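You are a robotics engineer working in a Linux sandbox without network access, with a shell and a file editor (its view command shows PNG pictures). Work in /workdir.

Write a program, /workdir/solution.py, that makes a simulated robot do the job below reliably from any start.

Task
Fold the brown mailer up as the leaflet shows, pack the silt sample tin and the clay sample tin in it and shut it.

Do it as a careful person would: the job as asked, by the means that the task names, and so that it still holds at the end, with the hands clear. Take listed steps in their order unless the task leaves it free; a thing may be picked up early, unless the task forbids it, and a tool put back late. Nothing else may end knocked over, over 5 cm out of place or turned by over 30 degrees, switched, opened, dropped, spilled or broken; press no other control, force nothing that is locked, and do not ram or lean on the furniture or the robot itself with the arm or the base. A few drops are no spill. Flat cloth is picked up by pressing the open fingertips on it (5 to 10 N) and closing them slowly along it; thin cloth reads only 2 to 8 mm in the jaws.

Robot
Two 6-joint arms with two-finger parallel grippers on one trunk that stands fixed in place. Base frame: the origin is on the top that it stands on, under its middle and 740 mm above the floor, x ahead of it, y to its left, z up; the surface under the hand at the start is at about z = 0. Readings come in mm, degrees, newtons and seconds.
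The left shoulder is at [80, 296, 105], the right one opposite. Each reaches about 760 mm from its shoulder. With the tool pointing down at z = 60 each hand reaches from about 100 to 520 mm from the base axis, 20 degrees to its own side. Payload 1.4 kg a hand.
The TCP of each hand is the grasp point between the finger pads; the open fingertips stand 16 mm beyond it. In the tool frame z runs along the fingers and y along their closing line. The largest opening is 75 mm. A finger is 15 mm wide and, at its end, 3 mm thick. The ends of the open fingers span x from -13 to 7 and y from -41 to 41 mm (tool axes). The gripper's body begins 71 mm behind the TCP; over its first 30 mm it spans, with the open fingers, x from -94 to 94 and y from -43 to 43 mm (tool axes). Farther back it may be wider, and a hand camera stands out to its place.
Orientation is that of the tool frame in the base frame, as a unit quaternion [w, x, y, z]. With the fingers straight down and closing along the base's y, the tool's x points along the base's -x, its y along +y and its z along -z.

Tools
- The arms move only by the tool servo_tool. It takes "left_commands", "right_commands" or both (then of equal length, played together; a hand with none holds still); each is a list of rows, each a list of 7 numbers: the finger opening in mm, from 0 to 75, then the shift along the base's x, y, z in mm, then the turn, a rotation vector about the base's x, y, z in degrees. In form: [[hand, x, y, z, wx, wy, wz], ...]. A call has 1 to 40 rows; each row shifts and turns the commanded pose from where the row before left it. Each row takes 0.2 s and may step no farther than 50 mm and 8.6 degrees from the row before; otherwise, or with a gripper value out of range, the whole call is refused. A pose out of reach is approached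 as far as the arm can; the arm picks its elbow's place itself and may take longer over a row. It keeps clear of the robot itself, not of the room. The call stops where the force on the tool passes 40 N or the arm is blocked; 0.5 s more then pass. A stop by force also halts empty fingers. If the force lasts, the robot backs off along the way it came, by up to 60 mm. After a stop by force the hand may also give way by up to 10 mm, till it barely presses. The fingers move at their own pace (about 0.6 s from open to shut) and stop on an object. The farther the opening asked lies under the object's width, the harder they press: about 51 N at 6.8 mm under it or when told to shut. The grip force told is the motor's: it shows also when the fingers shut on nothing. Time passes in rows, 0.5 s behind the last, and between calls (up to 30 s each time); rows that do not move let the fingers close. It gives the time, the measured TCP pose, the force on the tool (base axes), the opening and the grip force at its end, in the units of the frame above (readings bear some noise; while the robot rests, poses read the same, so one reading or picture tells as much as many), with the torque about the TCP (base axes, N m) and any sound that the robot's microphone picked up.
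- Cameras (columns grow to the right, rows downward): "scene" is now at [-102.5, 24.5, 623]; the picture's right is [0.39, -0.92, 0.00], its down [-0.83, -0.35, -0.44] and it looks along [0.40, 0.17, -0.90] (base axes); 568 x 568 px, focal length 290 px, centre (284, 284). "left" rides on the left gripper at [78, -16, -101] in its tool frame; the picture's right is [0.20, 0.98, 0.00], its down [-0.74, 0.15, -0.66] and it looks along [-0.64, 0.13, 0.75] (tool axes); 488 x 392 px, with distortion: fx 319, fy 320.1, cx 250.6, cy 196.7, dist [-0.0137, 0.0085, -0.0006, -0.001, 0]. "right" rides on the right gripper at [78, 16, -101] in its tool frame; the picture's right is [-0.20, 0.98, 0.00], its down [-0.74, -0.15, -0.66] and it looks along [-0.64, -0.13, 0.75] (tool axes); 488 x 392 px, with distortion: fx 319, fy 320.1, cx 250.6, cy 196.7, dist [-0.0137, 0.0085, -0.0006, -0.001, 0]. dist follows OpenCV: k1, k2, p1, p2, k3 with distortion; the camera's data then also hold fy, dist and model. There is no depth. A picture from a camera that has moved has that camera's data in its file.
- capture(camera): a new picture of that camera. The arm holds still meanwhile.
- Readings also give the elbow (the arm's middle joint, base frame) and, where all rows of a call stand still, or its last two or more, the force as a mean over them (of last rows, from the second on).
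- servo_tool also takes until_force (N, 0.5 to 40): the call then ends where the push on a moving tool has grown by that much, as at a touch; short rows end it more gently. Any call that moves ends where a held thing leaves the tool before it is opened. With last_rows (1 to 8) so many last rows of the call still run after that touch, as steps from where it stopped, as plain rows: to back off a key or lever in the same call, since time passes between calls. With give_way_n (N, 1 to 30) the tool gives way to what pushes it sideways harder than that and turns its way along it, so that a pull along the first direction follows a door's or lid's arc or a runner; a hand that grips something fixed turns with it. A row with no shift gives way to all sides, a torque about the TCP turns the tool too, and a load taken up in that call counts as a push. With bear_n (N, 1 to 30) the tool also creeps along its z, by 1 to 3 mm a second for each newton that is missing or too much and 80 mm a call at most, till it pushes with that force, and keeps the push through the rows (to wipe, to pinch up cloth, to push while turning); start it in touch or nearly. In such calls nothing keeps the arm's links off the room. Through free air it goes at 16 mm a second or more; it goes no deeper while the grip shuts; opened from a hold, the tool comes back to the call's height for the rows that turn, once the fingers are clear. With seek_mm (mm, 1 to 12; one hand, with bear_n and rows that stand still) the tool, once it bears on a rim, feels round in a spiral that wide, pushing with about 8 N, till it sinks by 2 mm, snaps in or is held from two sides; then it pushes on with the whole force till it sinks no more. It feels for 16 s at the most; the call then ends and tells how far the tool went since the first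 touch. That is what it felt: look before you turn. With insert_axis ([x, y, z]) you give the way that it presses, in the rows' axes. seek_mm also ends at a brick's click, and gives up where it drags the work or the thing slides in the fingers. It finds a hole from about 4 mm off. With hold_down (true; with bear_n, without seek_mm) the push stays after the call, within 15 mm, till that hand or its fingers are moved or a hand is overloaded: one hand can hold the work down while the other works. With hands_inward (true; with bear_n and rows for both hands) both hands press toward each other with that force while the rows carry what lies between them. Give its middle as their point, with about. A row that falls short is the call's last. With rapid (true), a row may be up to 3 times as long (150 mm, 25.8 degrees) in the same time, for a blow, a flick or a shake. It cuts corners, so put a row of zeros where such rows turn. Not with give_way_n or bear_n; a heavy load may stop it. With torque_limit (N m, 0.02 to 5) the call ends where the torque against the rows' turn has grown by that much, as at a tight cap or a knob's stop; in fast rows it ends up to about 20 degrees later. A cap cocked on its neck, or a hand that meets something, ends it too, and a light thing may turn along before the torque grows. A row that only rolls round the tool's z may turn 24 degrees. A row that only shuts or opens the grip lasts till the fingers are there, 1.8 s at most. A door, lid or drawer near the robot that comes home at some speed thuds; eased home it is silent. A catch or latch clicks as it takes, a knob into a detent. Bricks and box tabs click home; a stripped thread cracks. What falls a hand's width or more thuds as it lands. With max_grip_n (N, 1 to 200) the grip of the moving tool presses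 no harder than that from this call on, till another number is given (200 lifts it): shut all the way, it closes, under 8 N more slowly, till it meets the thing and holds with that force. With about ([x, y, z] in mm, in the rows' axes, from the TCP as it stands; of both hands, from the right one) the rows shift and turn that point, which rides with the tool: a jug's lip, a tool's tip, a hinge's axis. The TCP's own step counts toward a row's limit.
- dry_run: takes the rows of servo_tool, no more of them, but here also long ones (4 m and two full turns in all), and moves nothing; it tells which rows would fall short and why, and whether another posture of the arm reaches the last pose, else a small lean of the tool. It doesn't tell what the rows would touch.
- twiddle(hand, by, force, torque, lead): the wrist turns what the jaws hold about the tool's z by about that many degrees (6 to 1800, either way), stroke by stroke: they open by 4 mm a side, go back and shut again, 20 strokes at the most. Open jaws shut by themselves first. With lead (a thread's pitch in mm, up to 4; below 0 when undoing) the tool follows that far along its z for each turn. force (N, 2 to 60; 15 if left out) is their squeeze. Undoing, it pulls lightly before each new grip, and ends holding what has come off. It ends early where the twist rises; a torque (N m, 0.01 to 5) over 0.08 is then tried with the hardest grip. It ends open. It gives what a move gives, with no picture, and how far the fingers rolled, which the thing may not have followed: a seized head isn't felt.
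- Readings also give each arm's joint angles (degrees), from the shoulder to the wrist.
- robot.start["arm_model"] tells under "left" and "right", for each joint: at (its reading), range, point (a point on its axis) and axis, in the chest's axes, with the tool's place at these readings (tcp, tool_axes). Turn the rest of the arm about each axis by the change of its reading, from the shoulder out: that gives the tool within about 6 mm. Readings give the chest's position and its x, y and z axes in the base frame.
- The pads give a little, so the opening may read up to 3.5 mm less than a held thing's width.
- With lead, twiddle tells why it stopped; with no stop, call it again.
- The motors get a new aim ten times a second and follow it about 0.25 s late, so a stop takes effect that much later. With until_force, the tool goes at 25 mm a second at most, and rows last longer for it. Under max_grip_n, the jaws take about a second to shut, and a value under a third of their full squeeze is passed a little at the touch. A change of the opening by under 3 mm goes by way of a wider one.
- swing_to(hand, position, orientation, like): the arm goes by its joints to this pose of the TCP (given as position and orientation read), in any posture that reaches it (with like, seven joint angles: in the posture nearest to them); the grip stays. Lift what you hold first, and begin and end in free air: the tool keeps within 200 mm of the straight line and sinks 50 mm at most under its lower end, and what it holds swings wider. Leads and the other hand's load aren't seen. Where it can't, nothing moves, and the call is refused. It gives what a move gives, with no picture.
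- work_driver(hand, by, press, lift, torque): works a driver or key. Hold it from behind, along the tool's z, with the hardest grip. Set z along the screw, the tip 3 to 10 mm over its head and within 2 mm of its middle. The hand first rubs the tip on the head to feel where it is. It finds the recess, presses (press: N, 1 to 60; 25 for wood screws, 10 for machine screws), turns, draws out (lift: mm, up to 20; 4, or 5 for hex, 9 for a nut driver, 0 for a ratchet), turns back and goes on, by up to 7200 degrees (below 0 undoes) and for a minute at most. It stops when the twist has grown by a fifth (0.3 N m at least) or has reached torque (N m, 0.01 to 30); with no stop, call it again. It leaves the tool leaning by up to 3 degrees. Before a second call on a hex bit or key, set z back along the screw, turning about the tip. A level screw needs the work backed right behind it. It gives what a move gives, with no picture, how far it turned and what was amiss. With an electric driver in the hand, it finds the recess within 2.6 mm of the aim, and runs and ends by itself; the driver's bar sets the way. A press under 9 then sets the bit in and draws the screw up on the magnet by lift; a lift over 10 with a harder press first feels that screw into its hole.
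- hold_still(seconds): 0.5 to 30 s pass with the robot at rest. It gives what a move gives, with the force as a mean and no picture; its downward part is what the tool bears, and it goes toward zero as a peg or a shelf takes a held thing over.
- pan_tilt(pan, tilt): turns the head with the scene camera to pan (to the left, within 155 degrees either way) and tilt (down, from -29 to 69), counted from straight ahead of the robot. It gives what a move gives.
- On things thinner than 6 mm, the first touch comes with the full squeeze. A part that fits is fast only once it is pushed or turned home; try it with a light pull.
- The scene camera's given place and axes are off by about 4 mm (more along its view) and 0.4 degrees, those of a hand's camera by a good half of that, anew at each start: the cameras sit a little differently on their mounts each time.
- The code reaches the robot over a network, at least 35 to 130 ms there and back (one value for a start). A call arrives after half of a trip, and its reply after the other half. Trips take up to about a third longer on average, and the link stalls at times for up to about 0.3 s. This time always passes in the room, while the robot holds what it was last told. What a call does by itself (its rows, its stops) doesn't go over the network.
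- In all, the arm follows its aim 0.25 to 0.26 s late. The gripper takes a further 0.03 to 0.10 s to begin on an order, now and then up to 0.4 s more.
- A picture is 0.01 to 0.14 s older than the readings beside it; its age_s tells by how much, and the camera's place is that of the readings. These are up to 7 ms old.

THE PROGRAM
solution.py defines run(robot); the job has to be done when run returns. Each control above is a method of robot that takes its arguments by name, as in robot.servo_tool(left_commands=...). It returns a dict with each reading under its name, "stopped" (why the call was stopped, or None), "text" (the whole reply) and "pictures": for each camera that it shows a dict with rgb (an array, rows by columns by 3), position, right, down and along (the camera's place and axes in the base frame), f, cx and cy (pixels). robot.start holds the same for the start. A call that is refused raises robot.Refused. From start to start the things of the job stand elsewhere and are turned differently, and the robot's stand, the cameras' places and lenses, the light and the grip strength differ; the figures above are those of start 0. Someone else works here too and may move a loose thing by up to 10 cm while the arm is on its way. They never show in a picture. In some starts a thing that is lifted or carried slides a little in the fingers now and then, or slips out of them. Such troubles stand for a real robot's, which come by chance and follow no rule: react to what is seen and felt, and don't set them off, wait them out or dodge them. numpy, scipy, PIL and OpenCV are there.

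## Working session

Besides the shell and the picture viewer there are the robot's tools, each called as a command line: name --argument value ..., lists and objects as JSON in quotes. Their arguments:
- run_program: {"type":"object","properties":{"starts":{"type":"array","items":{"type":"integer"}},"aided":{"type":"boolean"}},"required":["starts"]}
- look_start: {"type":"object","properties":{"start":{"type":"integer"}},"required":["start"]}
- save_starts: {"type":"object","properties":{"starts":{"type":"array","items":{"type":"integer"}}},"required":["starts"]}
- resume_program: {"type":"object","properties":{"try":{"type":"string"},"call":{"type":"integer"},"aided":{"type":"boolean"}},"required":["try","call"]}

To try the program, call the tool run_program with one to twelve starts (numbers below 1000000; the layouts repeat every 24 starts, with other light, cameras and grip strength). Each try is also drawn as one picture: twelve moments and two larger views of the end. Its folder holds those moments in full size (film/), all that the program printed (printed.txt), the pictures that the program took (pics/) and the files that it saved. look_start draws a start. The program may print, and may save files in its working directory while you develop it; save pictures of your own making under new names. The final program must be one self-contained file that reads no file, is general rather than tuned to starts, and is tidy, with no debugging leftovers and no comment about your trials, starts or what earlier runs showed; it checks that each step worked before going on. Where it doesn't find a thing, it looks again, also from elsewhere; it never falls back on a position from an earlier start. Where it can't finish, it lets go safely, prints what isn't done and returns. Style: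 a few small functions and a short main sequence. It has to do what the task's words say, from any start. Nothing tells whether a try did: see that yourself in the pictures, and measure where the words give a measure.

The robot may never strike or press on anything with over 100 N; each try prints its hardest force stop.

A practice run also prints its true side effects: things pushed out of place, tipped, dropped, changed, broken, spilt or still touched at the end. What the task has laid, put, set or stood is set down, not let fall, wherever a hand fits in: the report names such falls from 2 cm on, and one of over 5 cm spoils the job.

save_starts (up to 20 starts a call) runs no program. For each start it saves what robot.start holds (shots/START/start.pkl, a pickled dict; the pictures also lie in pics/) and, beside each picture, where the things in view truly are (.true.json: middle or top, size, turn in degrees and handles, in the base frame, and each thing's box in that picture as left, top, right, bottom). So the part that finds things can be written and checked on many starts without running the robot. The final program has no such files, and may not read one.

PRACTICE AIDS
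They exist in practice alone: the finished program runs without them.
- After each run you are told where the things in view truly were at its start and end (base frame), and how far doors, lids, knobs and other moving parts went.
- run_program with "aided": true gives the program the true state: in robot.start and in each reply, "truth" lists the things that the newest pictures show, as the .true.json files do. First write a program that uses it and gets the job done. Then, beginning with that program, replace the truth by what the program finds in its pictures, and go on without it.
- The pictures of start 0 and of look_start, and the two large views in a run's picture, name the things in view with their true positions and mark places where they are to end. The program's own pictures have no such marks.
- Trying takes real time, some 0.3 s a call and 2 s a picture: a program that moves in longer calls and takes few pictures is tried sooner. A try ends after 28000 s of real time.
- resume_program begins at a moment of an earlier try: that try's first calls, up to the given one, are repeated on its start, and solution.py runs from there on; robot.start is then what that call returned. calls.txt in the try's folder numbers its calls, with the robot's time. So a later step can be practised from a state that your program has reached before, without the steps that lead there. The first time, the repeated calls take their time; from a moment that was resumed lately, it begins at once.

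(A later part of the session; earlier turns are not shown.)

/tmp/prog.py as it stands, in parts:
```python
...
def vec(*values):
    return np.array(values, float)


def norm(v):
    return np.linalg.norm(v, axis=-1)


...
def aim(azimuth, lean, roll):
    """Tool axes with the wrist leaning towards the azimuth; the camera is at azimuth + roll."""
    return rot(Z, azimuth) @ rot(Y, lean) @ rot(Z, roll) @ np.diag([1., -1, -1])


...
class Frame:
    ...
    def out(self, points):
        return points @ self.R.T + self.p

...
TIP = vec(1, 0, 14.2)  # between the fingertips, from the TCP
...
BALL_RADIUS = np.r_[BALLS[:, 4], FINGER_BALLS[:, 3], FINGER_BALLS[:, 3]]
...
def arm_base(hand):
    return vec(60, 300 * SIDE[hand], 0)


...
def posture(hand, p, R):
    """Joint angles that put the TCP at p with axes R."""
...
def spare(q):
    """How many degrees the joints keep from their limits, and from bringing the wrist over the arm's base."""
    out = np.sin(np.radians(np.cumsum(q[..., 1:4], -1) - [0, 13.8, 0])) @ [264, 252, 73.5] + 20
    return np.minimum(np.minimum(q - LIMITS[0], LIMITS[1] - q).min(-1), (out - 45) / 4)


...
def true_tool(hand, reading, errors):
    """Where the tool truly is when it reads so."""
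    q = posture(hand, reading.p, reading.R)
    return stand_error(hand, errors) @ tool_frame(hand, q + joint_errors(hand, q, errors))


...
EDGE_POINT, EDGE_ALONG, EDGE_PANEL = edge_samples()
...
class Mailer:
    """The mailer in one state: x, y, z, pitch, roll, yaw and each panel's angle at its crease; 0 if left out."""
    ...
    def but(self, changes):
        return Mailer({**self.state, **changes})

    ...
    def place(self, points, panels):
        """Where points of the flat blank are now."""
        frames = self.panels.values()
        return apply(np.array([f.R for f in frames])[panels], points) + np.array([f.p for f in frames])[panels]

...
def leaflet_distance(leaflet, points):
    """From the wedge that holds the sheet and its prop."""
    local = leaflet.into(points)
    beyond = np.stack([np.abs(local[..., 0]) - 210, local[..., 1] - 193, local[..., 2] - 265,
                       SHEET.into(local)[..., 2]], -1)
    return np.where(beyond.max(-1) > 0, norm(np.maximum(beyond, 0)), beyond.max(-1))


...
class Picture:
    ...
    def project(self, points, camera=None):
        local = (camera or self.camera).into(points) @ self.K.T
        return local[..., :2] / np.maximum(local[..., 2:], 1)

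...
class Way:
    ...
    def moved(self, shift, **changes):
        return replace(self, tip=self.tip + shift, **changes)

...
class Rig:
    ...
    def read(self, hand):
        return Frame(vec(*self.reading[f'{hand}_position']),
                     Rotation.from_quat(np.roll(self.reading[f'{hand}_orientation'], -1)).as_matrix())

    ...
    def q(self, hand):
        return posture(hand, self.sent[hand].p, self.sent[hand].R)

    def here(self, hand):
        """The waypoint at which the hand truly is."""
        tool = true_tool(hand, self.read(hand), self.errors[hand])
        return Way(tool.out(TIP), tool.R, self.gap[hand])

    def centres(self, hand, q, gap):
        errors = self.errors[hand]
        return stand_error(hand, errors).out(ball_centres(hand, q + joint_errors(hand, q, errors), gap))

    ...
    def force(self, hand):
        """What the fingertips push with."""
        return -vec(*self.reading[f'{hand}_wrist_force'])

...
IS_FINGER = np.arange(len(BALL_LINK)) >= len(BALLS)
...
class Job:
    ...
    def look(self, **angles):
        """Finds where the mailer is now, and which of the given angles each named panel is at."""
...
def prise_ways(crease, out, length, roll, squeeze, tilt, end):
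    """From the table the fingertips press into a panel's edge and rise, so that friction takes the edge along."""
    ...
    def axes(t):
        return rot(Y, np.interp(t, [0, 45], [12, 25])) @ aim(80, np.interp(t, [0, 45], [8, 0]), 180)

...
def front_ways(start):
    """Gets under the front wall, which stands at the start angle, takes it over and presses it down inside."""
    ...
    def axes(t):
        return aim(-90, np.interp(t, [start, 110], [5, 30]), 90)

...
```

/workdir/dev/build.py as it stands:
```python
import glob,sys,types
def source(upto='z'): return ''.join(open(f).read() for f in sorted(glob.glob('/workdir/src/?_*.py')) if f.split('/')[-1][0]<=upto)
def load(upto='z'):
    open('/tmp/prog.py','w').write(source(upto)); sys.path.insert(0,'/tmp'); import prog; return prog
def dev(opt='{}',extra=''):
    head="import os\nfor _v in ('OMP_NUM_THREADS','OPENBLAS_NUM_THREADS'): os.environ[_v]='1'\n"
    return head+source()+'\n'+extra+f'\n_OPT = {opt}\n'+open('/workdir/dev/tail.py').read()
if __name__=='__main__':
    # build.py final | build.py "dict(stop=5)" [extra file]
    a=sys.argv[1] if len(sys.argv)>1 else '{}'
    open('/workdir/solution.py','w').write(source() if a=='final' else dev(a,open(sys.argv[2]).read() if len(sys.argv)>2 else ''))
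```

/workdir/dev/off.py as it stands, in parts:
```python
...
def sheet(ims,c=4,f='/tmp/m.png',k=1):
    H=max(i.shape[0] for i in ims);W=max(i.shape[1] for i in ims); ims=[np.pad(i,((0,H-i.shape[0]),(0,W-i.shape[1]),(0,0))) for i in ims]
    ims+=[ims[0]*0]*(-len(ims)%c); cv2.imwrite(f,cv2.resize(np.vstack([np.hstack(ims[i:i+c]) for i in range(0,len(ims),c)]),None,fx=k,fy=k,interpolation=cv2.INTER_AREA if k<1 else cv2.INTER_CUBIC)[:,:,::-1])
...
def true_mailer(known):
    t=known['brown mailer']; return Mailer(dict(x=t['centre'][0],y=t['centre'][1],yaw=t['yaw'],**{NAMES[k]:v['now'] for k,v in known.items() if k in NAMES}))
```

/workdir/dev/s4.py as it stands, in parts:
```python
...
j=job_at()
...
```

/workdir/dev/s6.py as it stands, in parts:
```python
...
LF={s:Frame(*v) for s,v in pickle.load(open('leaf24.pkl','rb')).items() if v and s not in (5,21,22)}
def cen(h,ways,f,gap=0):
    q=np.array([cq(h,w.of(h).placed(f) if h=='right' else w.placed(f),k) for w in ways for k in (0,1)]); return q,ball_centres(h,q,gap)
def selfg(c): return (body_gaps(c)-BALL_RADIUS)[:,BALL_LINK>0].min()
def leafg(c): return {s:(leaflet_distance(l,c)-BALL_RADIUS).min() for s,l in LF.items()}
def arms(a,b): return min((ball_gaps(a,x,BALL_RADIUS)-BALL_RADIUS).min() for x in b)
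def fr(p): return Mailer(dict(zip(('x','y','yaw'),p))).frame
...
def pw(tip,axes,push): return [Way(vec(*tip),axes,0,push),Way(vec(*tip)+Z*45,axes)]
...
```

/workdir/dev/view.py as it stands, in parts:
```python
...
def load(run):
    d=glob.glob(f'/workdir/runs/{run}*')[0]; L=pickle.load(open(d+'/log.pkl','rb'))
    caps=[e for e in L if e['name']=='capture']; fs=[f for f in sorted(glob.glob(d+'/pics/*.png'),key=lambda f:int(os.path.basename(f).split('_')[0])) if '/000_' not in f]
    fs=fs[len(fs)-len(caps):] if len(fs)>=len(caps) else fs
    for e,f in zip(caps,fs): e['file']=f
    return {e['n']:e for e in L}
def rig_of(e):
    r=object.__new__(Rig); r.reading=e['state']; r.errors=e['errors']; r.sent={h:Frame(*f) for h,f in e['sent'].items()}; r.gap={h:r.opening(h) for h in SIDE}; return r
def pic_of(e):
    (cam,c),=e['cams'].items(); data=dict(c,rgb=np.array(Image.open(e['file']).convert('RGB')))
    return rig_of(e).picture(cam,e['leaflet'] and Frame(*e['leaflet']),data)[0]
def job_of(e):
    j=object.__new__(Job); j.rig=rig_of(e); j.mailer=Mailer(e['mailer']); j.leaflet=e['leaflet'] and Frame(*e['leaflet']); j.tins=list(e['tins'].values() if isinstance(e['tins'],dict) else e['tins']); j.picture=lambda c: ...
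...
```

```bash
cd /workdir/dev; grep -n " land " ../runs/080_start40/trace.txt | grep -v "!" | cut -c1-60 | tr '\n' ';'; cat > t6.py <<'E'
from view import *
L=load('080_start40'); ims=[]
for n in (196,202):
    e=L[n]; pic=pic_of(e); im=np.array(Image.open(e['file']).convert('RGB')); r=rig_of(e); t=r.here('right').tip
    c=pic.project(t).astype(int); k=4; o=cv2.resize(im[c[1]-70:c[1]+70,c[0]-70:c[0]+70],None,fx=k,fy=k,interpolation=cv2.INTER_CUBIC); o=(255*(o/255)**.7).astype(np.uint8)
    for p,col in ((t,(255,0,0)),(t*[1,1,0],(0,255,0))):
        x=((pic.project(p)-c+70.5)*k).astype(int); cv2.circle(o,tuple(map(int,x)),3,col,-1)
    ims.append(o)
sheet(ims,2)
print({k:round(v['now'],1) for k,v in L[196]['known'].items() if 'now' in v}, L[196]['known']['brown mailer'])
E
python3 t6.py
```

```text
23:83   land l [ 0.2 -0.7  2. ];27:91   land l [0.8 0.3 1. ];31:101   land r [ 1.2 -0.7  3.2];45:164   land l [ 1.2 -1.7  1.6];49:172   land l [1.3 0.6 1.5];53:180   land l [ 1.5 -0.3  0.3];57:188   land l [ 1.3 -0.2  0.9];100:276   land l [-0.4  0.1  0.5];104:287   land r [0.2 0.  3.5];108:297   land l [ 1.9 -0.   0.1];112:307   land r [0.4 1.5 2.4];116:318   land l [-1.   0.6 -1. ];119:325   land r [-0.2  2.2  0.3];128:351   land l [ 0.7 -1.8 -0.3];132:359   land l [1.  0.9 0.8];136:369   land r [-0.1  2.6 -0.3];140:380   land l [-0.4 -0.5 -0.1];144:390   land r [1.9 1.2 1.6];148:400   land l [-0.7 -0.4 -0.5];151:407   land r [ 0.3  1.5 -0.3];155:416   land l [ 0.2 -1.1  0. ];164:440   land l [ 0.3  0.2 -0.4];167:449   land r [ 3.6  3.2 -0.3];171:458   land l [-0.5  1.   0.1];{'left lid wing': 0.1, 'left back ear': 0.0, 'tuck flap': 0.0, 'lid': -0.0, 'left inner wall': 0.0, 'left wall top': -0.0, 'left outer wall': 0.0, 'back wall': -0.0, 'right lid wing': 0.0, 'right back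 ear': 0.0, 'left front ear': 0.0, 'right inner wall': 0.0, 'front wall': 0.0, 'right outer wall': 0.0, 'right wall top': 0.0, 'right front ear': 0.0} {'name': 'brown mailer', 'centre': [87.0, -41.0, 2.0], 'size': [176.0, 108.0, 3.0], 'yaw': -116.0, 'tilt': 0, 'foot_top_z': [0.0, 3.0]}
```

View /tmp/m.png

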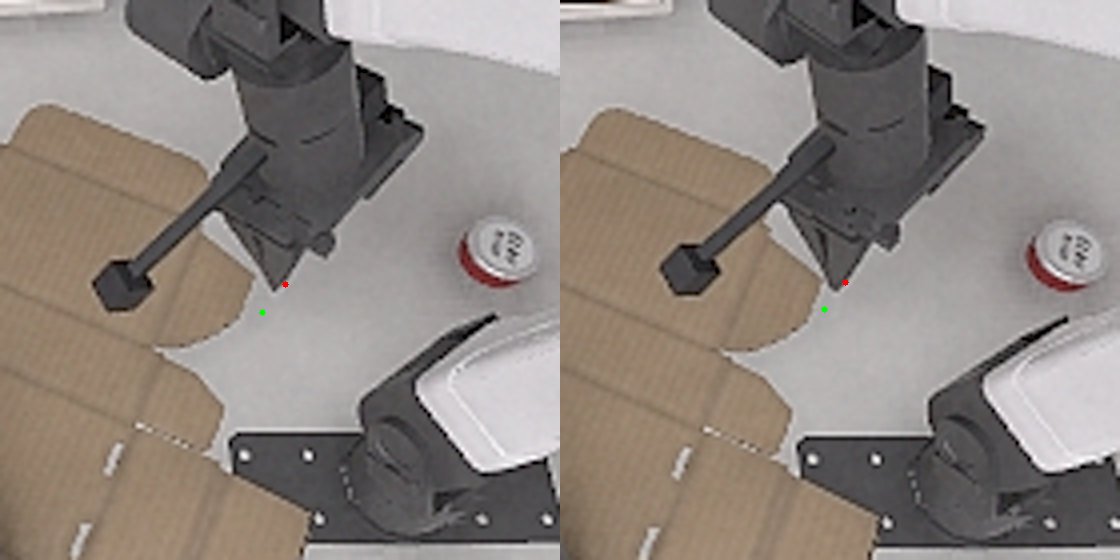

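```bash
cd /workdir; for f in runs/07[5-9]*/trace.txt runs/080*/trace.txt; do grep -h "stroke prise<raise_front" $f | head -2 | sed "s/^.*persist//; s/^.*prise<raise_front[a-z<]*//; s/ back.*@/ @/; s/^/$(echo $f | cut -d/ -f2) /"; done; cd dev; cat > s9.py <<'E'
from s6 import *
pf=pw((-41,28,3),aim(135,25,60),(0,-5,-24)); prf=prise_ways(vec(-25,-54,0),-90,54.5,90,17,.15,40); prf+=[prf[0].moved(Z*45)]; fw=front_ways(11)
M=Mailer({'back':43,'right wing':22}); pts=M.place(EDGE_POINT,EDGE_PANEL)
print('selfL leafL jL selfR jR arms lidleaf')
for x in (205,220,235,250):
    for y,yaw in ((-60,-90),(-45,-90),(-25,-90),(0,-90),(20,-90),(-25,-100),(-25,-80)):
        f=fr((x,y,yaw)); ql,cl=cen('left',pf,f); qr,cr=cen('right',prf+fw,f)
        print((x,y,yaw),np.array([selfg(cl),min(leafg(cl).values()),spare(ql).min(),selfg(cr),spare(qr).min(),arms(cr[::2],cl[:1]),min(leaflet_distance(l,f.out(pts)).min() for l in LF.values())]),end='  ' if y in(-60,-25,20) and yaw==-90 else '\n')
E
python3 s9.py
```

```text
076_start18  r [-24.5 -96.4  29.2] F[-1.3 15.4  3.4] g0.0 front=31 @212,2,-99
078_start18  r [-23.2 -94.2  31.6] F[-1.3 14.2  0.9] g0.0 front=34 @226,-25,-87
079_start1  r [-21.9 -95.3  31.6] F[ 0.1 15.3 -1. ] g0.0 front=34 @237,-12,-90
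079_start14  r [-24.2 -97.6  29.3] F[-0.4 15.9  1.9] g0.0 front=32 @241,-14,-91
079_start14  r [ -22.7 -101.8   35.2] F[-0.  16.3 -7.5] g0.0 front=42 @254,-15,-89
079_start18  r [-30.5 -60.5  34.9] F[ 0.4  2.1 -6.7] g0.0 front=11 @228,-9,-89
079_start2  r [-25.1 -95.1  32.5] F[-0.7 14.4 -0.9] g0.0 front=35 @234,-9,-90
079_start6  r [-25.1 -93.2  33.8] F[-0.3 13.8 -6.5] g0.0 front=38 @236,-15,-89
080_start28  r [-23.  -93.4  33.4] F[ 1.6 12.  -4.6] g0.0 front=37 @234,-10,-88
080_start35  r [-26.5 -94.2  32.2] F[-2.  12.2 -2.2] g0.0 front=35 @233,-15,-88
080_start36  r [-32.1 -57.6  35.4] F[-0.2  0.1  0.1] g0.0 front=9 @241,-21,-89
selfL leafL jL selfR jR arms lidleaf
(205, -60, -90) [59. 91. 26.  6. 23. 17. 53.]  (205, -45, -90) [61. 88. 26.  6. 22. 17. 53.]
(205, -25, -90) [62. 82. 26.  6. 21. 17. 52.]  (205, 0, -90) [64. 78. 26. 15. 19. 17. 48.]
(205, 20, -90) [66. 74. 26. 25. 17. 13. 44.]  (205, -25, -100) [60. 77. 20. 22. 17.  5. 47.]
(205, -25, -80) [64. 93. 33. -2. 25. 17. 53.]
(220, -60, -90) [59. 75. 24. 20. 24. 17. 40.]  (220, -45, -90) [60. 73. 24. 20. 23. 17. 39.]
(220, -25, -90) [62. 66. 25. 20. 22. 17. 39.]  (220, 0, -90) [64. 63. 25. 26. 20. 17. 35.]
(220, 20, -90) [65. 59. 24. 35. 18.  8. 31.]  (220, -25, -100) [60. 62. 18. 33. 18.  1. 34.]
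(220, -25, -80) [64. 77. 31. 12. 25. 17. 39.]
(235, -60, -90) [58. 60. 22. 32. 24. 17. 26.]  (235, -45, -90) [60. 57. 22. 32. 24. 17. 26.]
(235, -25, -90) [61. 51. 23. 32. 22. 17. 26.]  (235, 0, -90) [63. 47. 23. 38. 20. 14. 21.]
(235, 20, -90) [65. 44. 23. 46. 18.  4. 18.]  (235, -25, -100) [59. 46. 16. 45. 18. -5. 21.]
(235, -25, -80) [64. 62. 29. 25. 26. 17. 26.]
(250, -60, -90) [57. 45. 19. 45. 25. 17. 13.]  (250, -45, -90) [59. 42. 20. 45. 24. 17. 13.]
(250, -25, -90) [61. 36. 21. 45. 23. 16. 13.]  (250, 0, -90) [63. 32. 21. 50. 20. 12.  8.]
(250, 20, -90) [64. 29. 21. 54. 18.  2.  5.]  (250, -25, -100) [ 58.  31.  14.  57.  19. -14.   7.]
(250, -25, -80) [63. 47. 28. 37. 25. 17. 13.]
```

```bash
cd /workdir/dev; python3 at.py 080_start36 r 276-280; python3 at.py 080_start36 ln 279-280; for s in 080_start35 080_start28 079_start2 079_start14; do n=$(grep "stroke raise_front<persist" ../runs/$s/trace.txt | head -1 | cut -d' ' -f1); echo $s; python3 at.py $s r $((n+2))-$((n+5)); done; grep -A12 "stroke prise<raise_front" ../runs/079_start14/trace.txt | cut -c1-200 | head -12; python3 - <<'E'
import build; P=build.load(); from prog import *
np.set_printoptions(precision=1,suppress=True)
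print([(w.tip[1:],np.array(w.push)[1:]) for w in front_ways(11)[:8]])
E
```

```text
276 servo stroke<prise<raise_fro [237.5 -19.  -89. ] arms 32 r [-33.3 -59.2  35.4] cmd[-34.3 -58.3  31.3] F[-0.2  0.1  0.1] read[ 0.2 -0.1 -0.1]
277 servo stroke<raise_front<per [237.5 -19.  -89. ] arms 38 r [ -26.1 -126.1   29.2] cmd[ -28.5 -123.8   25. ] F[ 0.8 -1.9 -0.4] read[-0.8  1.9  0.4]
279 servo stroke<raise_front<per [238.4 -19.8 -89. ] arms 48 r [-21.4 -93.2  34.1] cmd[-24.8 -48.1  43.4] F[  2.2  18.1 -11.5] read[ -2.2 -18.1  11.5]
280 servo stroke<raise_front<per [246.4 -20.8 -86. ] arms 50 r [ -25.  -103.7   31.7] cmd[-30.7 -12.2  21.4] F[-1.7  0.2 -0.1] read[ 1.7 -0.2  0.1]
279 servo stroke<raise_front<per [238.4 -19.8 -89. ] arms 48 l [-44.6  23.4  -0.1] cmd[-57.2  21.3 -10. ] F[ -0.7  -6.5 -21.1] read[ 0.7  6.5 21.1] [(-6, 31, 'base'), (-6, 39, 'base'), (0, 32, 'base')]
280 servo stroke<raise_front<per [246.4 -20.8 -86. ] arms 50 l [-42.6  19.1   3.2] cmd[-57.6  16.4 -10. ] F[ 0.2 -1.4 -5.1] read[-0.2  1.4  5.1] [(-3, 31, 'base'), (-3, 39, 'base'), (3, 32, 'base')]
080_start35
232 servo stroke<raise_front<per [231.3 -13.8 -88. ] arms 40 r [-28.7 -56.   38. ] cmd[-24.5 -40.9  43.5] F[-2.2  5.3 -1.1] read[ 2.2 -5.3  1.1]
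233 servo stroke<raise_front<per [231.3 -13.8 -88. ] arms 13 r [-26.2 -16.9  26.9] cmd[-30.5   1.6  24.5] F[ -0.6   7.6 -10.4] read[ 0.6 -7.6 10.4]
234 servo stroke<raise_front<per [231.3 -13.8 -88. ] arms 7 r [-26.5 -12.8  20.6] cmd[-33.9   7.1  17.9] F[  0.2   8.4 -10.7] read[-0.2 -8.4 10.7]
235 hold_ stroke<raise_front<per [231.3 -13.8 -88. ] arms 5 r [-26.5 -11.8  18.5] cmd[-33.9   7.1  17.9] F[-1.   7.3 -8. ] read[ 1.  -7.3  8. ]
080_start28
364 servo stroke<raise_front<per [233.1  -8.5 -88. ] arms 43 r [-22.3 -56.3  38.8] cmd[-25.  -45.9  41.9] F[2.7 4.8 0. ] read[-2.7 -4.8  0. ]
365 servo stroke<raise_front<per [233.1  -8.5 -88. ] arms 16 r [-20.8 -14.9  29. ] cmd[-28.5  -1.4  25.7] F[ 1.6  7.6 -8.9] read[-1.6 -7.6  8.9]
366 servo stroke<raise_front<per [233.1  -8.5 -88. ] arms 9 r [-20.8 -10.7  22. ] cmd[-29.9   4.7  17.6] F[ -0.7   6.6 -10.1] read[ 0.7 -6.6 10.1]
367 hold_ stroke<raise_front<per [233.1  -8.5 -88. ] arms 7 r [-21.1  -9.4  19.9] cmd[-29.9   4.7  17.6] F[-0.4  5.6 -6.3] read[ 0.4 -5.6  6.3]
079_start2
276 servo stroke<raise_front<per [232.2 -11.3 -89. ] arms 39 r [-23.3 -64.4  40.5] cmd[-25.2 -48.9  44. ] F[ 1.3  5.6 -2.7] read[-1.3 -5.6  2.7]
277 servo stroke<raise_front<per [232.2 -11.3 -89. ] arms 23 r [-23.5 -24.3  25.7] cmd[-33.7  -5.7  25.3] F[-0.2  7.  -8. ] read[ 0.2 -7.   8. ]
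278 servo stroke<raise_front<per [232.2 -11.3 -89. ] arms 18 r [-23.5 -21.5  21.3] cmd[-37.9   0.3  18.8] F[ -0.7  10.5 -14.6] read[  0.7 -10.5  14.6]
279 hold_ stroke<raise_front<per [232.2 -11.3 -89. ] arms 16 r [-23.7 -19.6  18.7] cmd[-37.9   0.3  18.8] F[-1.8  7.4 -8.1] read[ 1.8 -7.4  8.1]
079_start14
225 servo stroke<raise_front<per [237.3 -12.3 -90. ] arms 40 r [-23.1 -88.9  30. ] cmd[-25.4 -43.8  42.8] F[  2.7  19.  -13.6] read[ -2.7 -19.   13.6]
226 servo stroke<raise_front<per [248.3 -14.3 -89. ] arms 45 r [ -23.3 -104.5   24.1] cmd[-30.4 -12.2  24.1] F[-0.  -0.2  1.2] read[ 0.   0.2 -1.2]
227 servo let_go<withdraw<persis [250.3 -13.3 -90. ] arms 51 r [ -20.9 -101.4   25.8] cmd[ -20.5 -106.9   24.1] F[ 0.4 -0.1  1.4] read[-0.4  0.1 -1.4]
228 servo let_go<withdraw<persis [250.3 -13.3 -90. ] arms 36 r [ -23.2 -102.2   94.7] cmd[ -21.1 -109.5   94.7] F[-0.1  0.4  0.8] read[ 0.1 -0.4 -0.8]
222  stroke prise<raise_front<persist r [-24.2 -97.6  29.3] F[-0.4 15.9  1.9] g0.0 front=32 back=39 rwi=31 @241,-14,-91
223  stroke raise_front<persist r [ -24.5 -122.    23.5] F[-0.5  0.2  3.5] g0.0 front=10 back=39 rwi=31 @241,-14,-91
224   look 0.93 err [-1.4  1.7  0.8] back 43  raise_front<persist
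226    ! stroke<raise_front<persist ['stopped in row 6 (left hand): the force on the tool passed its limit at 40 N (the readings are from after the stop); the commanded pose is now the measured one']
226 TROUBLE Trouble('stopped in row 6 (left hand): the force on the tool passed its limit at 40 N (the readings are from after the stop); the commanded pose is now the measured one') ['raise_front:162
237   look 0.77 err [-3.3  1.7  0.7] back 43  approach<pin_down<raise_front<persist
240   look 0.78 err [-3.3  1.8  0.7] back 43  approach<pin_down<raise_front<persist
242   land l [ 0.7 -0.1  0.1]
245   pin l [-42.8  23.5  -0.7] F[ -0.3  -4.7 -22.2] g0.0
248   look 0.76 err [ 6.6  1.1 -1.2] back 43  approach<prise<raise_front<persist
251   look 0.77 err [ 6.5  0.9 -1.1] back 43  approach<prise<raise_front<persist
253   land r [1.4 0.6 0.1]
[(array([-120.5,    1. ]), array([0, 0])), (array([-111.,    1.]), array([8.4, 0. ])), (array([-103.6,   18.3]), array([11.9, -3.5])), (array([-90.6,  30.7]), array([ 8.5, -5.4])), (array([-72.4,  36.2]), array([ 4.1, -2.4])), (array([-54.4,  39.7]), array([ 4. , -0.3])), (array([-38.2,  36.3]), array([ 4.3, -2.5])), (array([-27.3,  28.8]), array([ 5.1, -6.1]))]
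```

```bash
cd /workdir/dev; cat > t7.py <<'E'
from view import *
for s in ('080_start36','080_start35','080_start28','079_start14','079_start2','079_start1'):
    L=load(s); out=[]; last=None
    for n,e in L.items():
        if 'file' in e and 'scene' in e['cams'] and ('raise_f' in e['where'] or 'withdraw' in e['where'] or 'slide_f' in e['where']) and n+1 in L:
            k=e['known']; t=round(k['front wall']['now']); w=e['where'].split('look<')[-1][:12]
            if t>70 or (t,w)==last or k['back wall']['now']<20: continue
            last=(t,w); j=job_of(e); j.mailer=Mailer(L[n-1]['mailer']).but({'front':0}); tm=true_mailer(k)
            try: sh=j.look(front=range(0,111,6))
            except Trouble: sh=0
            out.append(f"{w} {t}:{j.mailer['front']:.0f} ({sh:.2f} dx{j.mailer['x']-tm['x']:.0f})")
    print(s,*out[:9],sep=' | ')
E
python3 t7.py; grep -B6 -A3 TROUBLE ../runs/080_start28/trace.txt | cut -c1-200 | tail -34 | grep -v "approach<"
```

```text
080_start36 | approach<sli 0:12 (0.99 dx-4) | slide_forwar 0:18 (0.89 dx-8) | approach<pin 0:12 (0.96 dx-6) | approach<pri 0:12 (0.94 dx-7) | raise_front< 9:24 (0.98 dx-6) | withdraw<per 18:36 (0.72 dx-4) | approach<sli 18:24 (0.96 dx-5) | slide_forwar 18:18 (0.95 dx-3) | approach<sli 18:12 (0.96 dx-2)
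080_start35 | approach<sli 0:12 (0.99 dx-1) | slide_forwar 0:12 (0.96 dx-3) | approach<pin 0:12 (0.97 dx-3) | approach<pri 0:6 (0.93 dx-5) | raise_front< 12:18 (0.93 dx-2)
080_start28 | approach<sli 0:12 (1.00 dx-1) | slide_forwar 0:18 (0.80 dx-2) | approach<pin 0:12 (0.94 dx-2) | approach<pri 0:12 (0.91 dx-4) | raise_front< 14:24 (0.82 dx-2)
079_start14 | approach<sli 0:12 (1.00 dx-4) | slide_forwar 0:12 (0.96 dx-5) | approach<sli 0:6 (0.98 dx-4) | slide_forwar 0:24 (0.77 dx-4) | approach<pin 0:6 (0.98 dx-5) | approach<pri 0:6 (0.95 dx-6) | raise_front< 10:18 (1.00 dx-5) | approach<pin 20:36 (0.77 dx-4) | approach<pri 20:24 (0.95 dx-5)
079_start2 | approach<sli 0:12 (0.96 dx-3) | slide_forwar 0:0 (0.97 dx-2) | approach<sli 0:12 (0.96 dx-4) | slide_forwar 0:12 (0.96 dx-3) | approach<pin 0:12 (0.95 dx-3) | approach<pri 0:6 (0.88 dx-4) | raise_front< 12:18 (0.89 dx-4)
079_start1 | approach<sli 0:18 (0.95 dx-6) | slide_forwar 0:18 (0.77 dx-6) | approach<pin 0:12 (0.91 dx-6) | approach<pri 0:18 (0.84 dx-6) | raise_front< 12:24 (0.86 dx-5)
139  push True 196 [  68.  -121.5] len 64 turn 12  @73,161,-142
139   no route left [132.2  -5.1 124.9  76.6  68.5 -83.7] goal [ 12. -15.  95.  72.  90.   0.] travel<park<push_blank<lay_blank<persist
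139 TROUBLE NoWay('no free way is found for the left arm') ['lay_blank:1331', '_g:1903', 'push_blank:1302', 'park:925', 'travel:914']  @73,161,-142
139   no route left [132.2  -5.1 124.9  76.6  68.5 -83.7] goal [ 12. -15.  95.  72.  90.   0.] travel<park<withdraw<persist
142   look 0.96 err [2.6 1.9 0.1]   withdraw<persist
145   look 1.00 err [3.  2.4 0.1]   push_blank<lay_blank<persist
--
586   look 0.95 err [0.7 0.8 0.3] back 93  carry<fold_lid<persist
592  stroke play_stroke<fold_lid<persist r [112.1  45.6 169.7] F[ 0.8 -1.4  1.3] g24.2 front=90 back=85 flap=68 lfea=90 lbea=90 lwa=90 lri=81 lli=98 rfea=90 rbea=90 rwi=-5 rwa=90 rri=80 rli=99 @214,42
598  stroke play_stroke<fold_lid<persist r [125.7  34.2 118.3] F[ 1.  -0.1  1.7] g43.7 front=90 back=90 flap=67 lfea=90 lbea=90 lwa=90 lri=81 lli=98 rfea=90 rbea=90 rwi=95 rwa=90 rri=80 rli=99 @214,42
604   look 0.90 err [ 0.2  1.1 -0.7] back 93 {'flap': 30} check<fold_lid<persist
604 TROUBLE Trouble('the flap panel does not stay folded') ['fold_lid:1789', 'check:1555'] front=90 back=90 flap=67 lfea=90 lbea=90 lwa=90 lri=81 lli=98 rfea=90 rbea=90 rwi=95 rwa=90 rri=80 rli=99 @21
605   look 0.90 err [ 0.1  1.1 -0.7] back 93  withdraw<persist
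609  stroke take_hold<fold_lid<persist l [-40.9 -57.4  25.1] F[ 1.6  1.  -1.2] g2.3 front=90 back=90 flap=67 lfea=90 lbea=90 lwa=90 lri=81 lli=98 rfea=90 rbea=90 rwi=95 rwa=90 rri=80 rli=99 @212,42,-8
610  stroke carry<fold_lid<persist l [-43.3 -56.8  24.3] F[  1.8   2.  -12.1] g2.3 front=90 back=90 flap=67 lfea=90 lbea=90 lwa=90 lri=81 lli=98 rfea=90 rbea=90 rwi=95 rwa=90 rri=80 rli=99 @213,45,-86
611   look 0.95 err [0.3 0.8 0.2] back 93  carry<fold_lid<persist
617  stroke play_stroke<fold_lid<persist r [110.3  43.9 169.4] F[ 1.4 -1.4  0.1] g23.9 front=90 back=90 flap=68 lfea=90 lbea=90 lwa=90 lri=81 lli=98 rfea=90 rbea=90 rwi=95 rwa=90 rri=80 rli=99 @214,45
623   look 0.88 err [-0.   1.1 -0.4] back 93 {'flap': 30} check<fold_lid<persist
623 TROUBLE Trouble('the flap panel does not stay folded') ['fold_lid:1789', 'check:1555'] front=90 back=90 flap=68 lfea=90 lbea=90 lwa=90 lri=81 lli=98 rfea=90 rbea=90 rwi=95 rwa=90 rri=80 rli=99 @21
624   look 0.88 err [-0.   1.  -0.4] back 93  withdraw<persist
628  stroke take_hold<fold_lid<persist l [-40.8 -57.4  27.4] F[-0.6  0.1 -4.3] g2.3 front=90 back=90 flap=68 lfea=90 lbea=90 lwa=90 lri=81 lli=98 rfea=90 rbea=90 rwi=95 rwa=90 rri=80 rli=99 @211,45,-8
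629  stroke carry<fold_lid<persist l [-43.  -57.5  25. ] F[  1.4   1.  -16.6] g2.3 front=90 back=90 flap=68 lfea=90 lbea=90 lwa=90 lri=81 lli=98 rfea=90 rbea=90 rwi=95 rwa=90 rri=80 rli=99 @213,45,-86
630   look 0.93 err [-0.1  0.9  0.3] back 93  carry<fold_lid<persist
636  stroke play_stroke<fold_lid<persist r [111.   44.9 169.4] F[ 1.4  0.5 -0.7] g23.9 front=90 back=90 flap=68 lfea=90 lbea=90 lwa=90 lri=81 lli=98 rfea=90 rbea=90 rwi=95 rwa=90 rri=80 rli=99 @213,45
642   look 0.89 err [ 0.4  0.7 -0.3] back 93 {'flap': 30} check<fold_lid<persist
642 TROUBLE Trouble('the flap panel does not stay folded') ['fold_lid:1789', 'check:1555'] front=90 back=90 flap=68 lfea=90 lbea=90 lwa=90 lri=81 lli=98 rfea=90 rbea=90 rwi=95 rwa=90 rri=80 rli=99 @21
643   look 0.89 err [ 0.5  0.8 -0.3] back 93  withdraw<persist
643 FAILED Trouble(Trouble('the flap panel does not stay folded')) ['persist:1834']
```

```bash
cd /workdir; for s in 24 25 27 28 31 32 34 35 36 38 39; do grep -H "passed its limit\|blocked\|held thing\|push False\|no route" runs/080_start$s/trace.txt | sed 's/runs.080_start//; s/.trace.txt//; s/(the readings.*//; s/the force on the tool passed its limit//' | cut -c1-170; done; for s in 28 35; do grep "== done" runs/080_start$s/trace.txt | cut -d' ' -f1,4,6 | tr '\n' ';'; echo; done; grep -h " land " runs/080_start*/trace.txt | grep -v '!' | sed 's/.*\[//; s/\]//' | awk '{print $3}' | sort -n | awk '{a[NR]=$1} END{print NR, a[1],a[2],a[3],a[int(NR*.1)],a[int(NR/2)],a[int(NR*.9)],a[NR-2],a[NR-1],a[NR]}'
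```

```text
25:102  push False 119 [178.  -62.3] len 143 turn 28  @107,118,165
27:137   blocked right [116.  -31.  142.3  71.4  84.1  78.1] goal [116.  -31.  142.3  71.4  84.1  78.1] travel<reach<push_blank<lay_blank<persist
27:137   no route right [ 12. -15.  95.  72.  90.  -0.] goal [116.  -31.  142.3  71.4  84.1  78.1] travel<reach<push_blank<lay_blank<persist
27:137  push False 437 [ -0. 275.] len 89 turn 9  @66,29,153
27:138   blocked right [115.8 -31.7 142.7  71.6  84.1  80.3] goal [115.8 -31.7 142.7  71.6  84.1  80.3] travel<reach<push_blank<lay_blank<persist
27:138   no route right [ 12. -15.  95.  72.  90.  -0.] goal [115.8 -31.7 142.7  71.6  84.1  80.3] travel<reach<push_blank<lay_blank<persist
27:138  push False 435 [ -0. 275.] len 45 turn 5  @66,29,153
27:139   blocked right [115.8 -33.1 143.3  68.8  83.2  66.9] goal [115.8 -33.1 143.3  68.8  83.2  66.9] travel<reach<push_blank<lay_blank<persist
27:139   no route right [ 12. -15.  95.  72.  90.  -0.] goal [115.8 -33.1 143.3  68.8  83.2  66.9] travel<reach<push_blank<lay_blank<persist
27:139  push False 434 [ -0. 275.] len 30 turn 3  @66,29,153
28:115   no route left [128.4   1.5 117.7  66.3  85.1  10.7] goal [ 56.7  18.   98.3  67.4  92.2 -97. ] travel<reach<push_blank<lay_blank<persist
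28:115  push False 354 [-133.  169.] len 30 turn -6  @105,171,-160
28:139   no route left [132.2  -5.1 124.9  76.6  68.5 -83.7] goal [ 12. -15.  95.  72.  90.   0.] travel<park<push_blank<lay_blank<persist
28:139   no route left [132.2  -5.1 124.9  76.6  68.5 -83.7] goal [ 12. -15.  95.  72.  90.   0.] travel<park<withdraw<persist
28:167    ! land<push_blank<lay_blank<persist ['stopped in row 4 (right hand):  at 42 N 
28:167  push False 117 [178.  -62.3] len 89 turn 17  @55,5,-124
28:168   no route right [128.1 -17.9 144.6  33.8  97.   90.6] goal [ 95.8  33.8  74.5  67.5  57.4 -65.3] travel<reach<push_blank<lay_blank<persist
28:168  push False 403 [ -30.  -121.5] len 45 turn -7  @55,5,-124
28:173    ! land<push_blank<lay_blank<persist ['stopped in row 4 (right hand):  at 49 N 
28:173  push False 116 [178.  -62.3] len 65 turn 12  @55,5,-124
28:187    ! land<push_blank<lay_blank<persist ['stopped in row 4 (right hand):  at 47 N 
28:187  push False 117 [178.  -62.3] len 89 turn 17  @56,5,-124
28:504    ! stroke<lock_side<persist ['stopped in row 32 (right hand): the held thing left the tool; the commanded pose is now the measured one']
28:506    ! stroke<lock_side<persist ['stopped in row 3 (right hand): the held thing left the tool; the commanded pose is now the measured one']
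28:538    ! stroke<lock_side<persist ['stopped in row 32 (left hand): the held thing left the tool; the commanded pose is now the measured one']
28:540    ! stroke<lock_side<persist ['stopped in row 4 (left hand): the held thing left the tool; the commanded pose is now the measured one']
28:541    ! stroke<lock_side<persist ['stopped in row 6 (left hand): the held thing left the tool; the commanded pose is now the measured one']
35:376    ! stroke<lock_side<persist ['stopped in row 26 (right hand): the held thing left the tool; the commanded pose is now the measured one']
35:377    ! stroke<lock_side<persist ['stopped in row 5 (right hand): the held thing left the tool; the commanded pose is now the measured one']
35:410    ! stroke<lock_side<persist ['stopped in row 31 (left hand): the held thing left the tool; the commanded pose is now the measured one']
36:280    ! stroke<raise_front<persist ['stopped in row 4 (left hand):  at 40 N 
36:280 TROUBLE Trouble('stopped in row 4 (left hand):  at 40 N 
38:129   no route right [ 67.5  27.9  80.2  79.3  86.  -38.7] goal [139.6  -9.4 133.9  65.5 146.8 -76.3] travel<learn_errors<persist
8 0 8;61 1 67;75 2 106;247 3 502;301 4 565;334 5 646;374 6 741;403 7 803;445 8 908;481 9 1000;515 10 1079;550 11 1160;580 12 1214;
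8 0 8;61 1 70;74 2 93;111 3 172;164 4 229;198 5 311;242 6 411;275 7 476;317 8 583;353 9 675;387 10 758;420 11 836;450 12 890;478 13 958;497 14 1004;507 15 1035;
182 -2. -1.8 -1.7 -0.6 0.4 1.8 3. 3.2 3.5
```

```bash
cd /workdir/dev; cat > t8.py <<'E'
from view import *
L=load('080_start28')
for n in (165,166,167,172,173,186,187):
    e=L[n]; r=rig_of(e); h='right'; q=posture(h,r.read(h).p,r.read(h).R); s=true_tool(h,r.sent[h],r.errors[h]); c=r.centres(h,q,0); low=np.argsort(c[:,2]-BALL_RADIUS); low=[i for i in low if not IS_FINGER[i] and i>1][0]
    print(n,e['name'][:5],'tip',r.here(h).tip,'sent',s.out(TIP),'z',s.R[:,2].round(1),'F',r.force(h),'q',q.round(),'lowest',low,c[low],BALL_RADIUS[low])
E
python3 t8.py; grep " land r\| push " ../runs/080_start28/trace.txt | cut -c1-90 | head -40 | awk '/land/{printf "%s ", $NF} /push/{print}'
```

```text
165 captu tip [ -92.8 -109.3   43.5] sent [ -94.4 -106.5   45. ] z [-0.   0.3 -0.9] F [-1.2  0.7  1.3] q [128. -22. 138.  44.  97.  91.] lowest 26 [ -65.1 -153.9  118.2] 17.0
166 servo tip [ -94.2 -108.3    8.1] sent [ -94.4 -106.5    7. ] z [-0.   0.3 -0.9] F [-0.2 -0.7 -1.6] q [128. -18. 144.  34.  97.  91.] lowest 26 [ -66.4 -153.1   82.6] 17.0
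167 servo tip [ -94.2 -108.8    5.5] sent [ -94.6 -104.2   -2.8] z [-0.   0.3 -0.9] F [ -3.1   2.  -10.3] q [128. -18. 145.  34.  97.  91.] lowest 26 [ -66.2 -153.    80.3] 17.0
172 servo tip [ -90.1 -107.1    6.8] sent [ -93.7 -104.6    7. ] z [-0.4  0.1 -0.9] F [ -2.5   4.  -16.2] q [129. -21. 147.  28.  72. -70.] lowest 27 [  41.4 -110.4   79. ] 19.0
173 servo tip [ -90.5 -108.4    6. ] sent [ -97.6 -102.5   -2.7] z [-0.4  0.1 -0.9] F [ -2.3   3.2 -14.5] q [129. -20. 147.  28.  72. -69.] lowest 27 [  40.9 -112.1   78.4] 19.0
186 servo tip [ -91.1 -107.6    3.9] sent [ -93.4 -107.9    7. ] z [-0.   0.3 -0.9] F [-2.3 -0.2 -8.7] q [128. -19. 145.  33.  98.  90.] lowest 26 [ -63.2 -152.9   78.2] 17.0
187 servo tip [ -90.6 -108.6    2.6] sent [ -95.1 -107.1   -2.8] z [-0.   0.3 -0.9] F [ -4.1   3.2 -15.5] q [128. -19. 145.  33.  98.  90.] lowest 26 [ -62.9 -153.7   77. ] 17.0
83  push True 295 [-178.    62.3] len 143 turn 30  @190,163,132
91  push True 173 [  30.  -121.5] len 89 turn 13  @114,132,132
99  push True 295 [-178.    62.3] len 143 turn 30  @126,186,160
107  push True 302 [-178.    62.3] len 114 turn 24  @113,228,-176
115  push True 102 [178.  -62.3] len 113 turn 23  @105,171,-160
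115  push False 354 [-133.  169.] len 30 turn -6  @105,171,-160
123  push True 364 [-30. 275.] len 64 turn 10  @84,210,-154
131  push True 251 [-215.    0.] len 45 turn 6  @53,195,-150
139  push True 196 [  68.  -121.5] len 64 turn 12  @73,161,-142
0.4] 150  push True 213 [  68.  -121.5] len 90 turn 10  @130,105,-135
160  push True 239 [-215.  -24.] len 144 turn 16  @55,5,-124
167  push False 117 [178.  -62.3] len 89 turn 17  @55,5,-124
168  push False 403 [ -30.  -121.5] len 45 turn -7  @55,5,-124
173  push False 116 [178.  -62.3] len 65 turn 12  @55,5,-124
2.2] 182  push True 392 [ -30.  -121.5] len 10 turn -1  @56,5,-124
187  push False 117 [178.  -62.3] len 89 turn 17  @56,5,-124
0.4] 196  push True 126 [133. 169.] len 113 turn 23  @68,38,-103
-0.2] 204  push True 108 [178.  -62.3] len 64 turn 13  @97,33,-93
215  push True 341 [-133.  169.] len 89 turn -17  @87,-33,-102
1.9] 225  push True 141 [133. 169.] len 89 turn 17  @78,5,-85
235  push True 203 [  68.  -121.5] len 45 turn 7  @114,9,-79
0.4] 245  push True 83 [178.   62.3] len 45 turn -9  @95,17,-88
1.6] 0.1] 
```

```bash
cd /workdir/dev; cat > t9.py <<'E'
from view import *
import pickle
rows=[]
for f in sorted(glob.glob('/workdir/runs/079*/trace.txt')+glob.glob('/workdir/runs/080*/trace.txt')):
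    run=f.split('/')[-2]; L=load(run); cal=None; k=0
    for l in open(f):
        w=l.split()
        if len(w)>1 and w[1]=='calibrate': cal=L[int(w[0])+1]['errors']; k+=1
        if len(w)>2 and w[1]=='land' and cal:
            n=int(w[0]); e=L[n]; h={'l':'left','r':'right'}[w[2]]; r=rig_of(e); r.errors=cal
            t=r.here(h); q=posture(h,r.read(h).p,r.read(h).R); z=t.tip[2]-(3 if 'pin' in e['where'] else 0)
            rows.append((run,h,k,z,norm(t.tip[:2]-arm_base(h)[:2]),*q,np.degrees(np.arccos(-t.axes[2,2])),r.force(h)@t.axes[:,2]))
pickle.dump(rows,open('lands.pkl','wb'))
A=np.array([r[3:] for r in rows]); print(len(A))
for lo,hi in((100,170),(170,200),(200,230),(230,260),(260,300),(300,350),(350,450),(450,600)):
    s=(A[:,1]>=lo)&(A[:,1]<hi)
    if s.any(): print(lo,hi,s.sum(),'z',A[s,0].mean().round(1),A[s,0].std().round(1),'q2',A[s,3].mean().round(),'F',A[s,-1].mean().round())
from collections import defaultdict
G=defaultdict(list)
for r in rows: G[r[:3]].append(r[3:5])
for k,v in G.items():
    if len(v)>3: print(k[0][4:],k[1][0],k[2],' '.join(f'{b:.0f}:{a:.0f}' for a,b in sorted(v,key=lambda x:x[1])))
E
python3 t9.py
```

```text
240
100 170 41 z 1.8 2.2 q2 -16.0 F 17.0
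170 200 23 z 1.8 2.2 q2 -13.0 F 20.0
200 230 22 z 0.8 2.2 q2 -9.0 F 20.0
230 260 22 z 1.2 2.0 q2 3.0 F 15.0
260 300 68 z 2.1 1.9 q2 4.0 F 15.0
300 350 29 z 1.3 1.1 q2 14.0 F 10.0
350 450 20 z 0.1 2.6 q2 24.0 F 10.0
450 600 15 z 2.4 3.0 q2 35.0 F 8.0
start1 r 1 192:4 234:2 268:2 275:4
start1 l 1 130:-1 176:-2 221:-2 226:-2 276:-0 368:-0
start1 l 2 174:-0 259:1 321:0 337:1
start14 l 2 174:-0 263:1 331:1 341:1 348:1
start18 l 2 173:1 175:1 269:2 336:2 336:1
start2 l 2 173:0 266:1 332:1 335:1
start6 l 2 175:-1 270:-0 333:-1 342:-0
start24 r 2 132:2 138:2 139:2 209:3 222:3 483:2
start25 r 1 137:5 186:3 191:0 195:4 220:6 256:5 263:4 464:2
start25 l 1 133:-0 160:-1 212:-1 212:-1
start27 l 1 107:1 113:1 143:1 144:-0 185:-1 202:-0 322:-0 356:-2 363:-2 383:-2 387:-5 419:-4 419:-2 462:-6
start27 l 2 259:2 259:1 261:1 296:-0 297:-0 308:0
start27 r 2 269:3 269:3 270:3 398:4
start28 l 1 129:0 130:0 204:-0 207:-1 217:-1 258:0 314:2 362:2 374:2 384:2 411:2
start28 r 1 119:2 196:5 197:1 212:4 409:4 528:0
start28 l 2 181:-1 259:-0 292:-1 333:0
start32 l 1 121:3 146:3 148:2 161:3 199:4 414:4 486:7 489:7 498:6
start34 l 2 137:3 241:3 260:3 266:3 266:3 291:2 292:2
start34 r 2 202:0 233:1 275:-0 290:0
start35 l 2 174:4 266:4 288:0 335:4
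start36 r 1 148:2 153:4 188:3 440:-1
start36 l 1 171:5 227:3 231:4 266:3 551:-0
start38 l 2 254:2 271:2 272:2 295:1 295:1 299:1
start38 r 2 154:1 263:2 293:3 294:3 490:3
start40 l 2 141:4 153:4 160:4 164:5 253:3 262:3 264:3 265:4 297:3 298:3 305:2 456:3 467:3 473:4
start40 r 2 117:7 135:5 260:6 274:7 274:6 286:6 294:8
```

```bash
cd /workdir/dev; cat > jumps.py <<'E'
from view import *
import pickle
for f in sorted(glob.glob(f'/workdir/runs/{sys.argv[1]}*/log.pkl')):
    L=pickle.load(open(f,'rb')); last={}; out=[]
    for k,e in enumerate(L):
        if e.get('name')!='capture' or 'known' not in e: continue
        for name in ('brown mailer','silt sample tin','clay sample tin','mailer leaflet'):
            t=e['known'].get(name)
            if not t: continue
            p=vec(*t['centre'])
            if name in last and norm(p-last[name][1])>8:
                between_=[x.get('where','') for x in L[last[name][0]:k] if x['name']!='capture']
                if not any(w.startswith(('push_blank','stroke','slide','pick_up','move_aside','land','pin','slide_forward')) for w in between_): out.append((e['n'],name[:6],last[name][1],p,e['where'][:40]))
                last[name]=(k,p)
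            elif name not in last or name=='brown mailer': last[name]=(k,p)
    if out: print(f.split('/')[-2],out)
E
python3 jumps.py 0[78]; grep -il "someone\|was moved\|nudg" ../runs/*/printed.txt ../runs/*/calls.txt 2>/dev/null | head
```

```text
Traceback (most recent call last):
  File "/workdir/dev/jumps.py", line 13, in <module>
    if not any(w.startswith(('push_blank','stroke','slide','pick_up','move_aside','land','pin','slide_forward')) for w in between_): out.append((e['n'],name[:6],last[name][1],p,e['where'][:40]))
                                                                                                                                                                                 ~^^^^^^^^^
KeyError: 'where'
```

```bash
cd /workdir/dev; sed -i "s/if e.get('name')!='capture' or 'known' not in e: continue/if e.get('name')!='capture' or 'known' not in e or 'where' not in e: continue/" jumps.py; python3 jumps.py 0[78] | cut -c1-400
```

```text
(no output)
```

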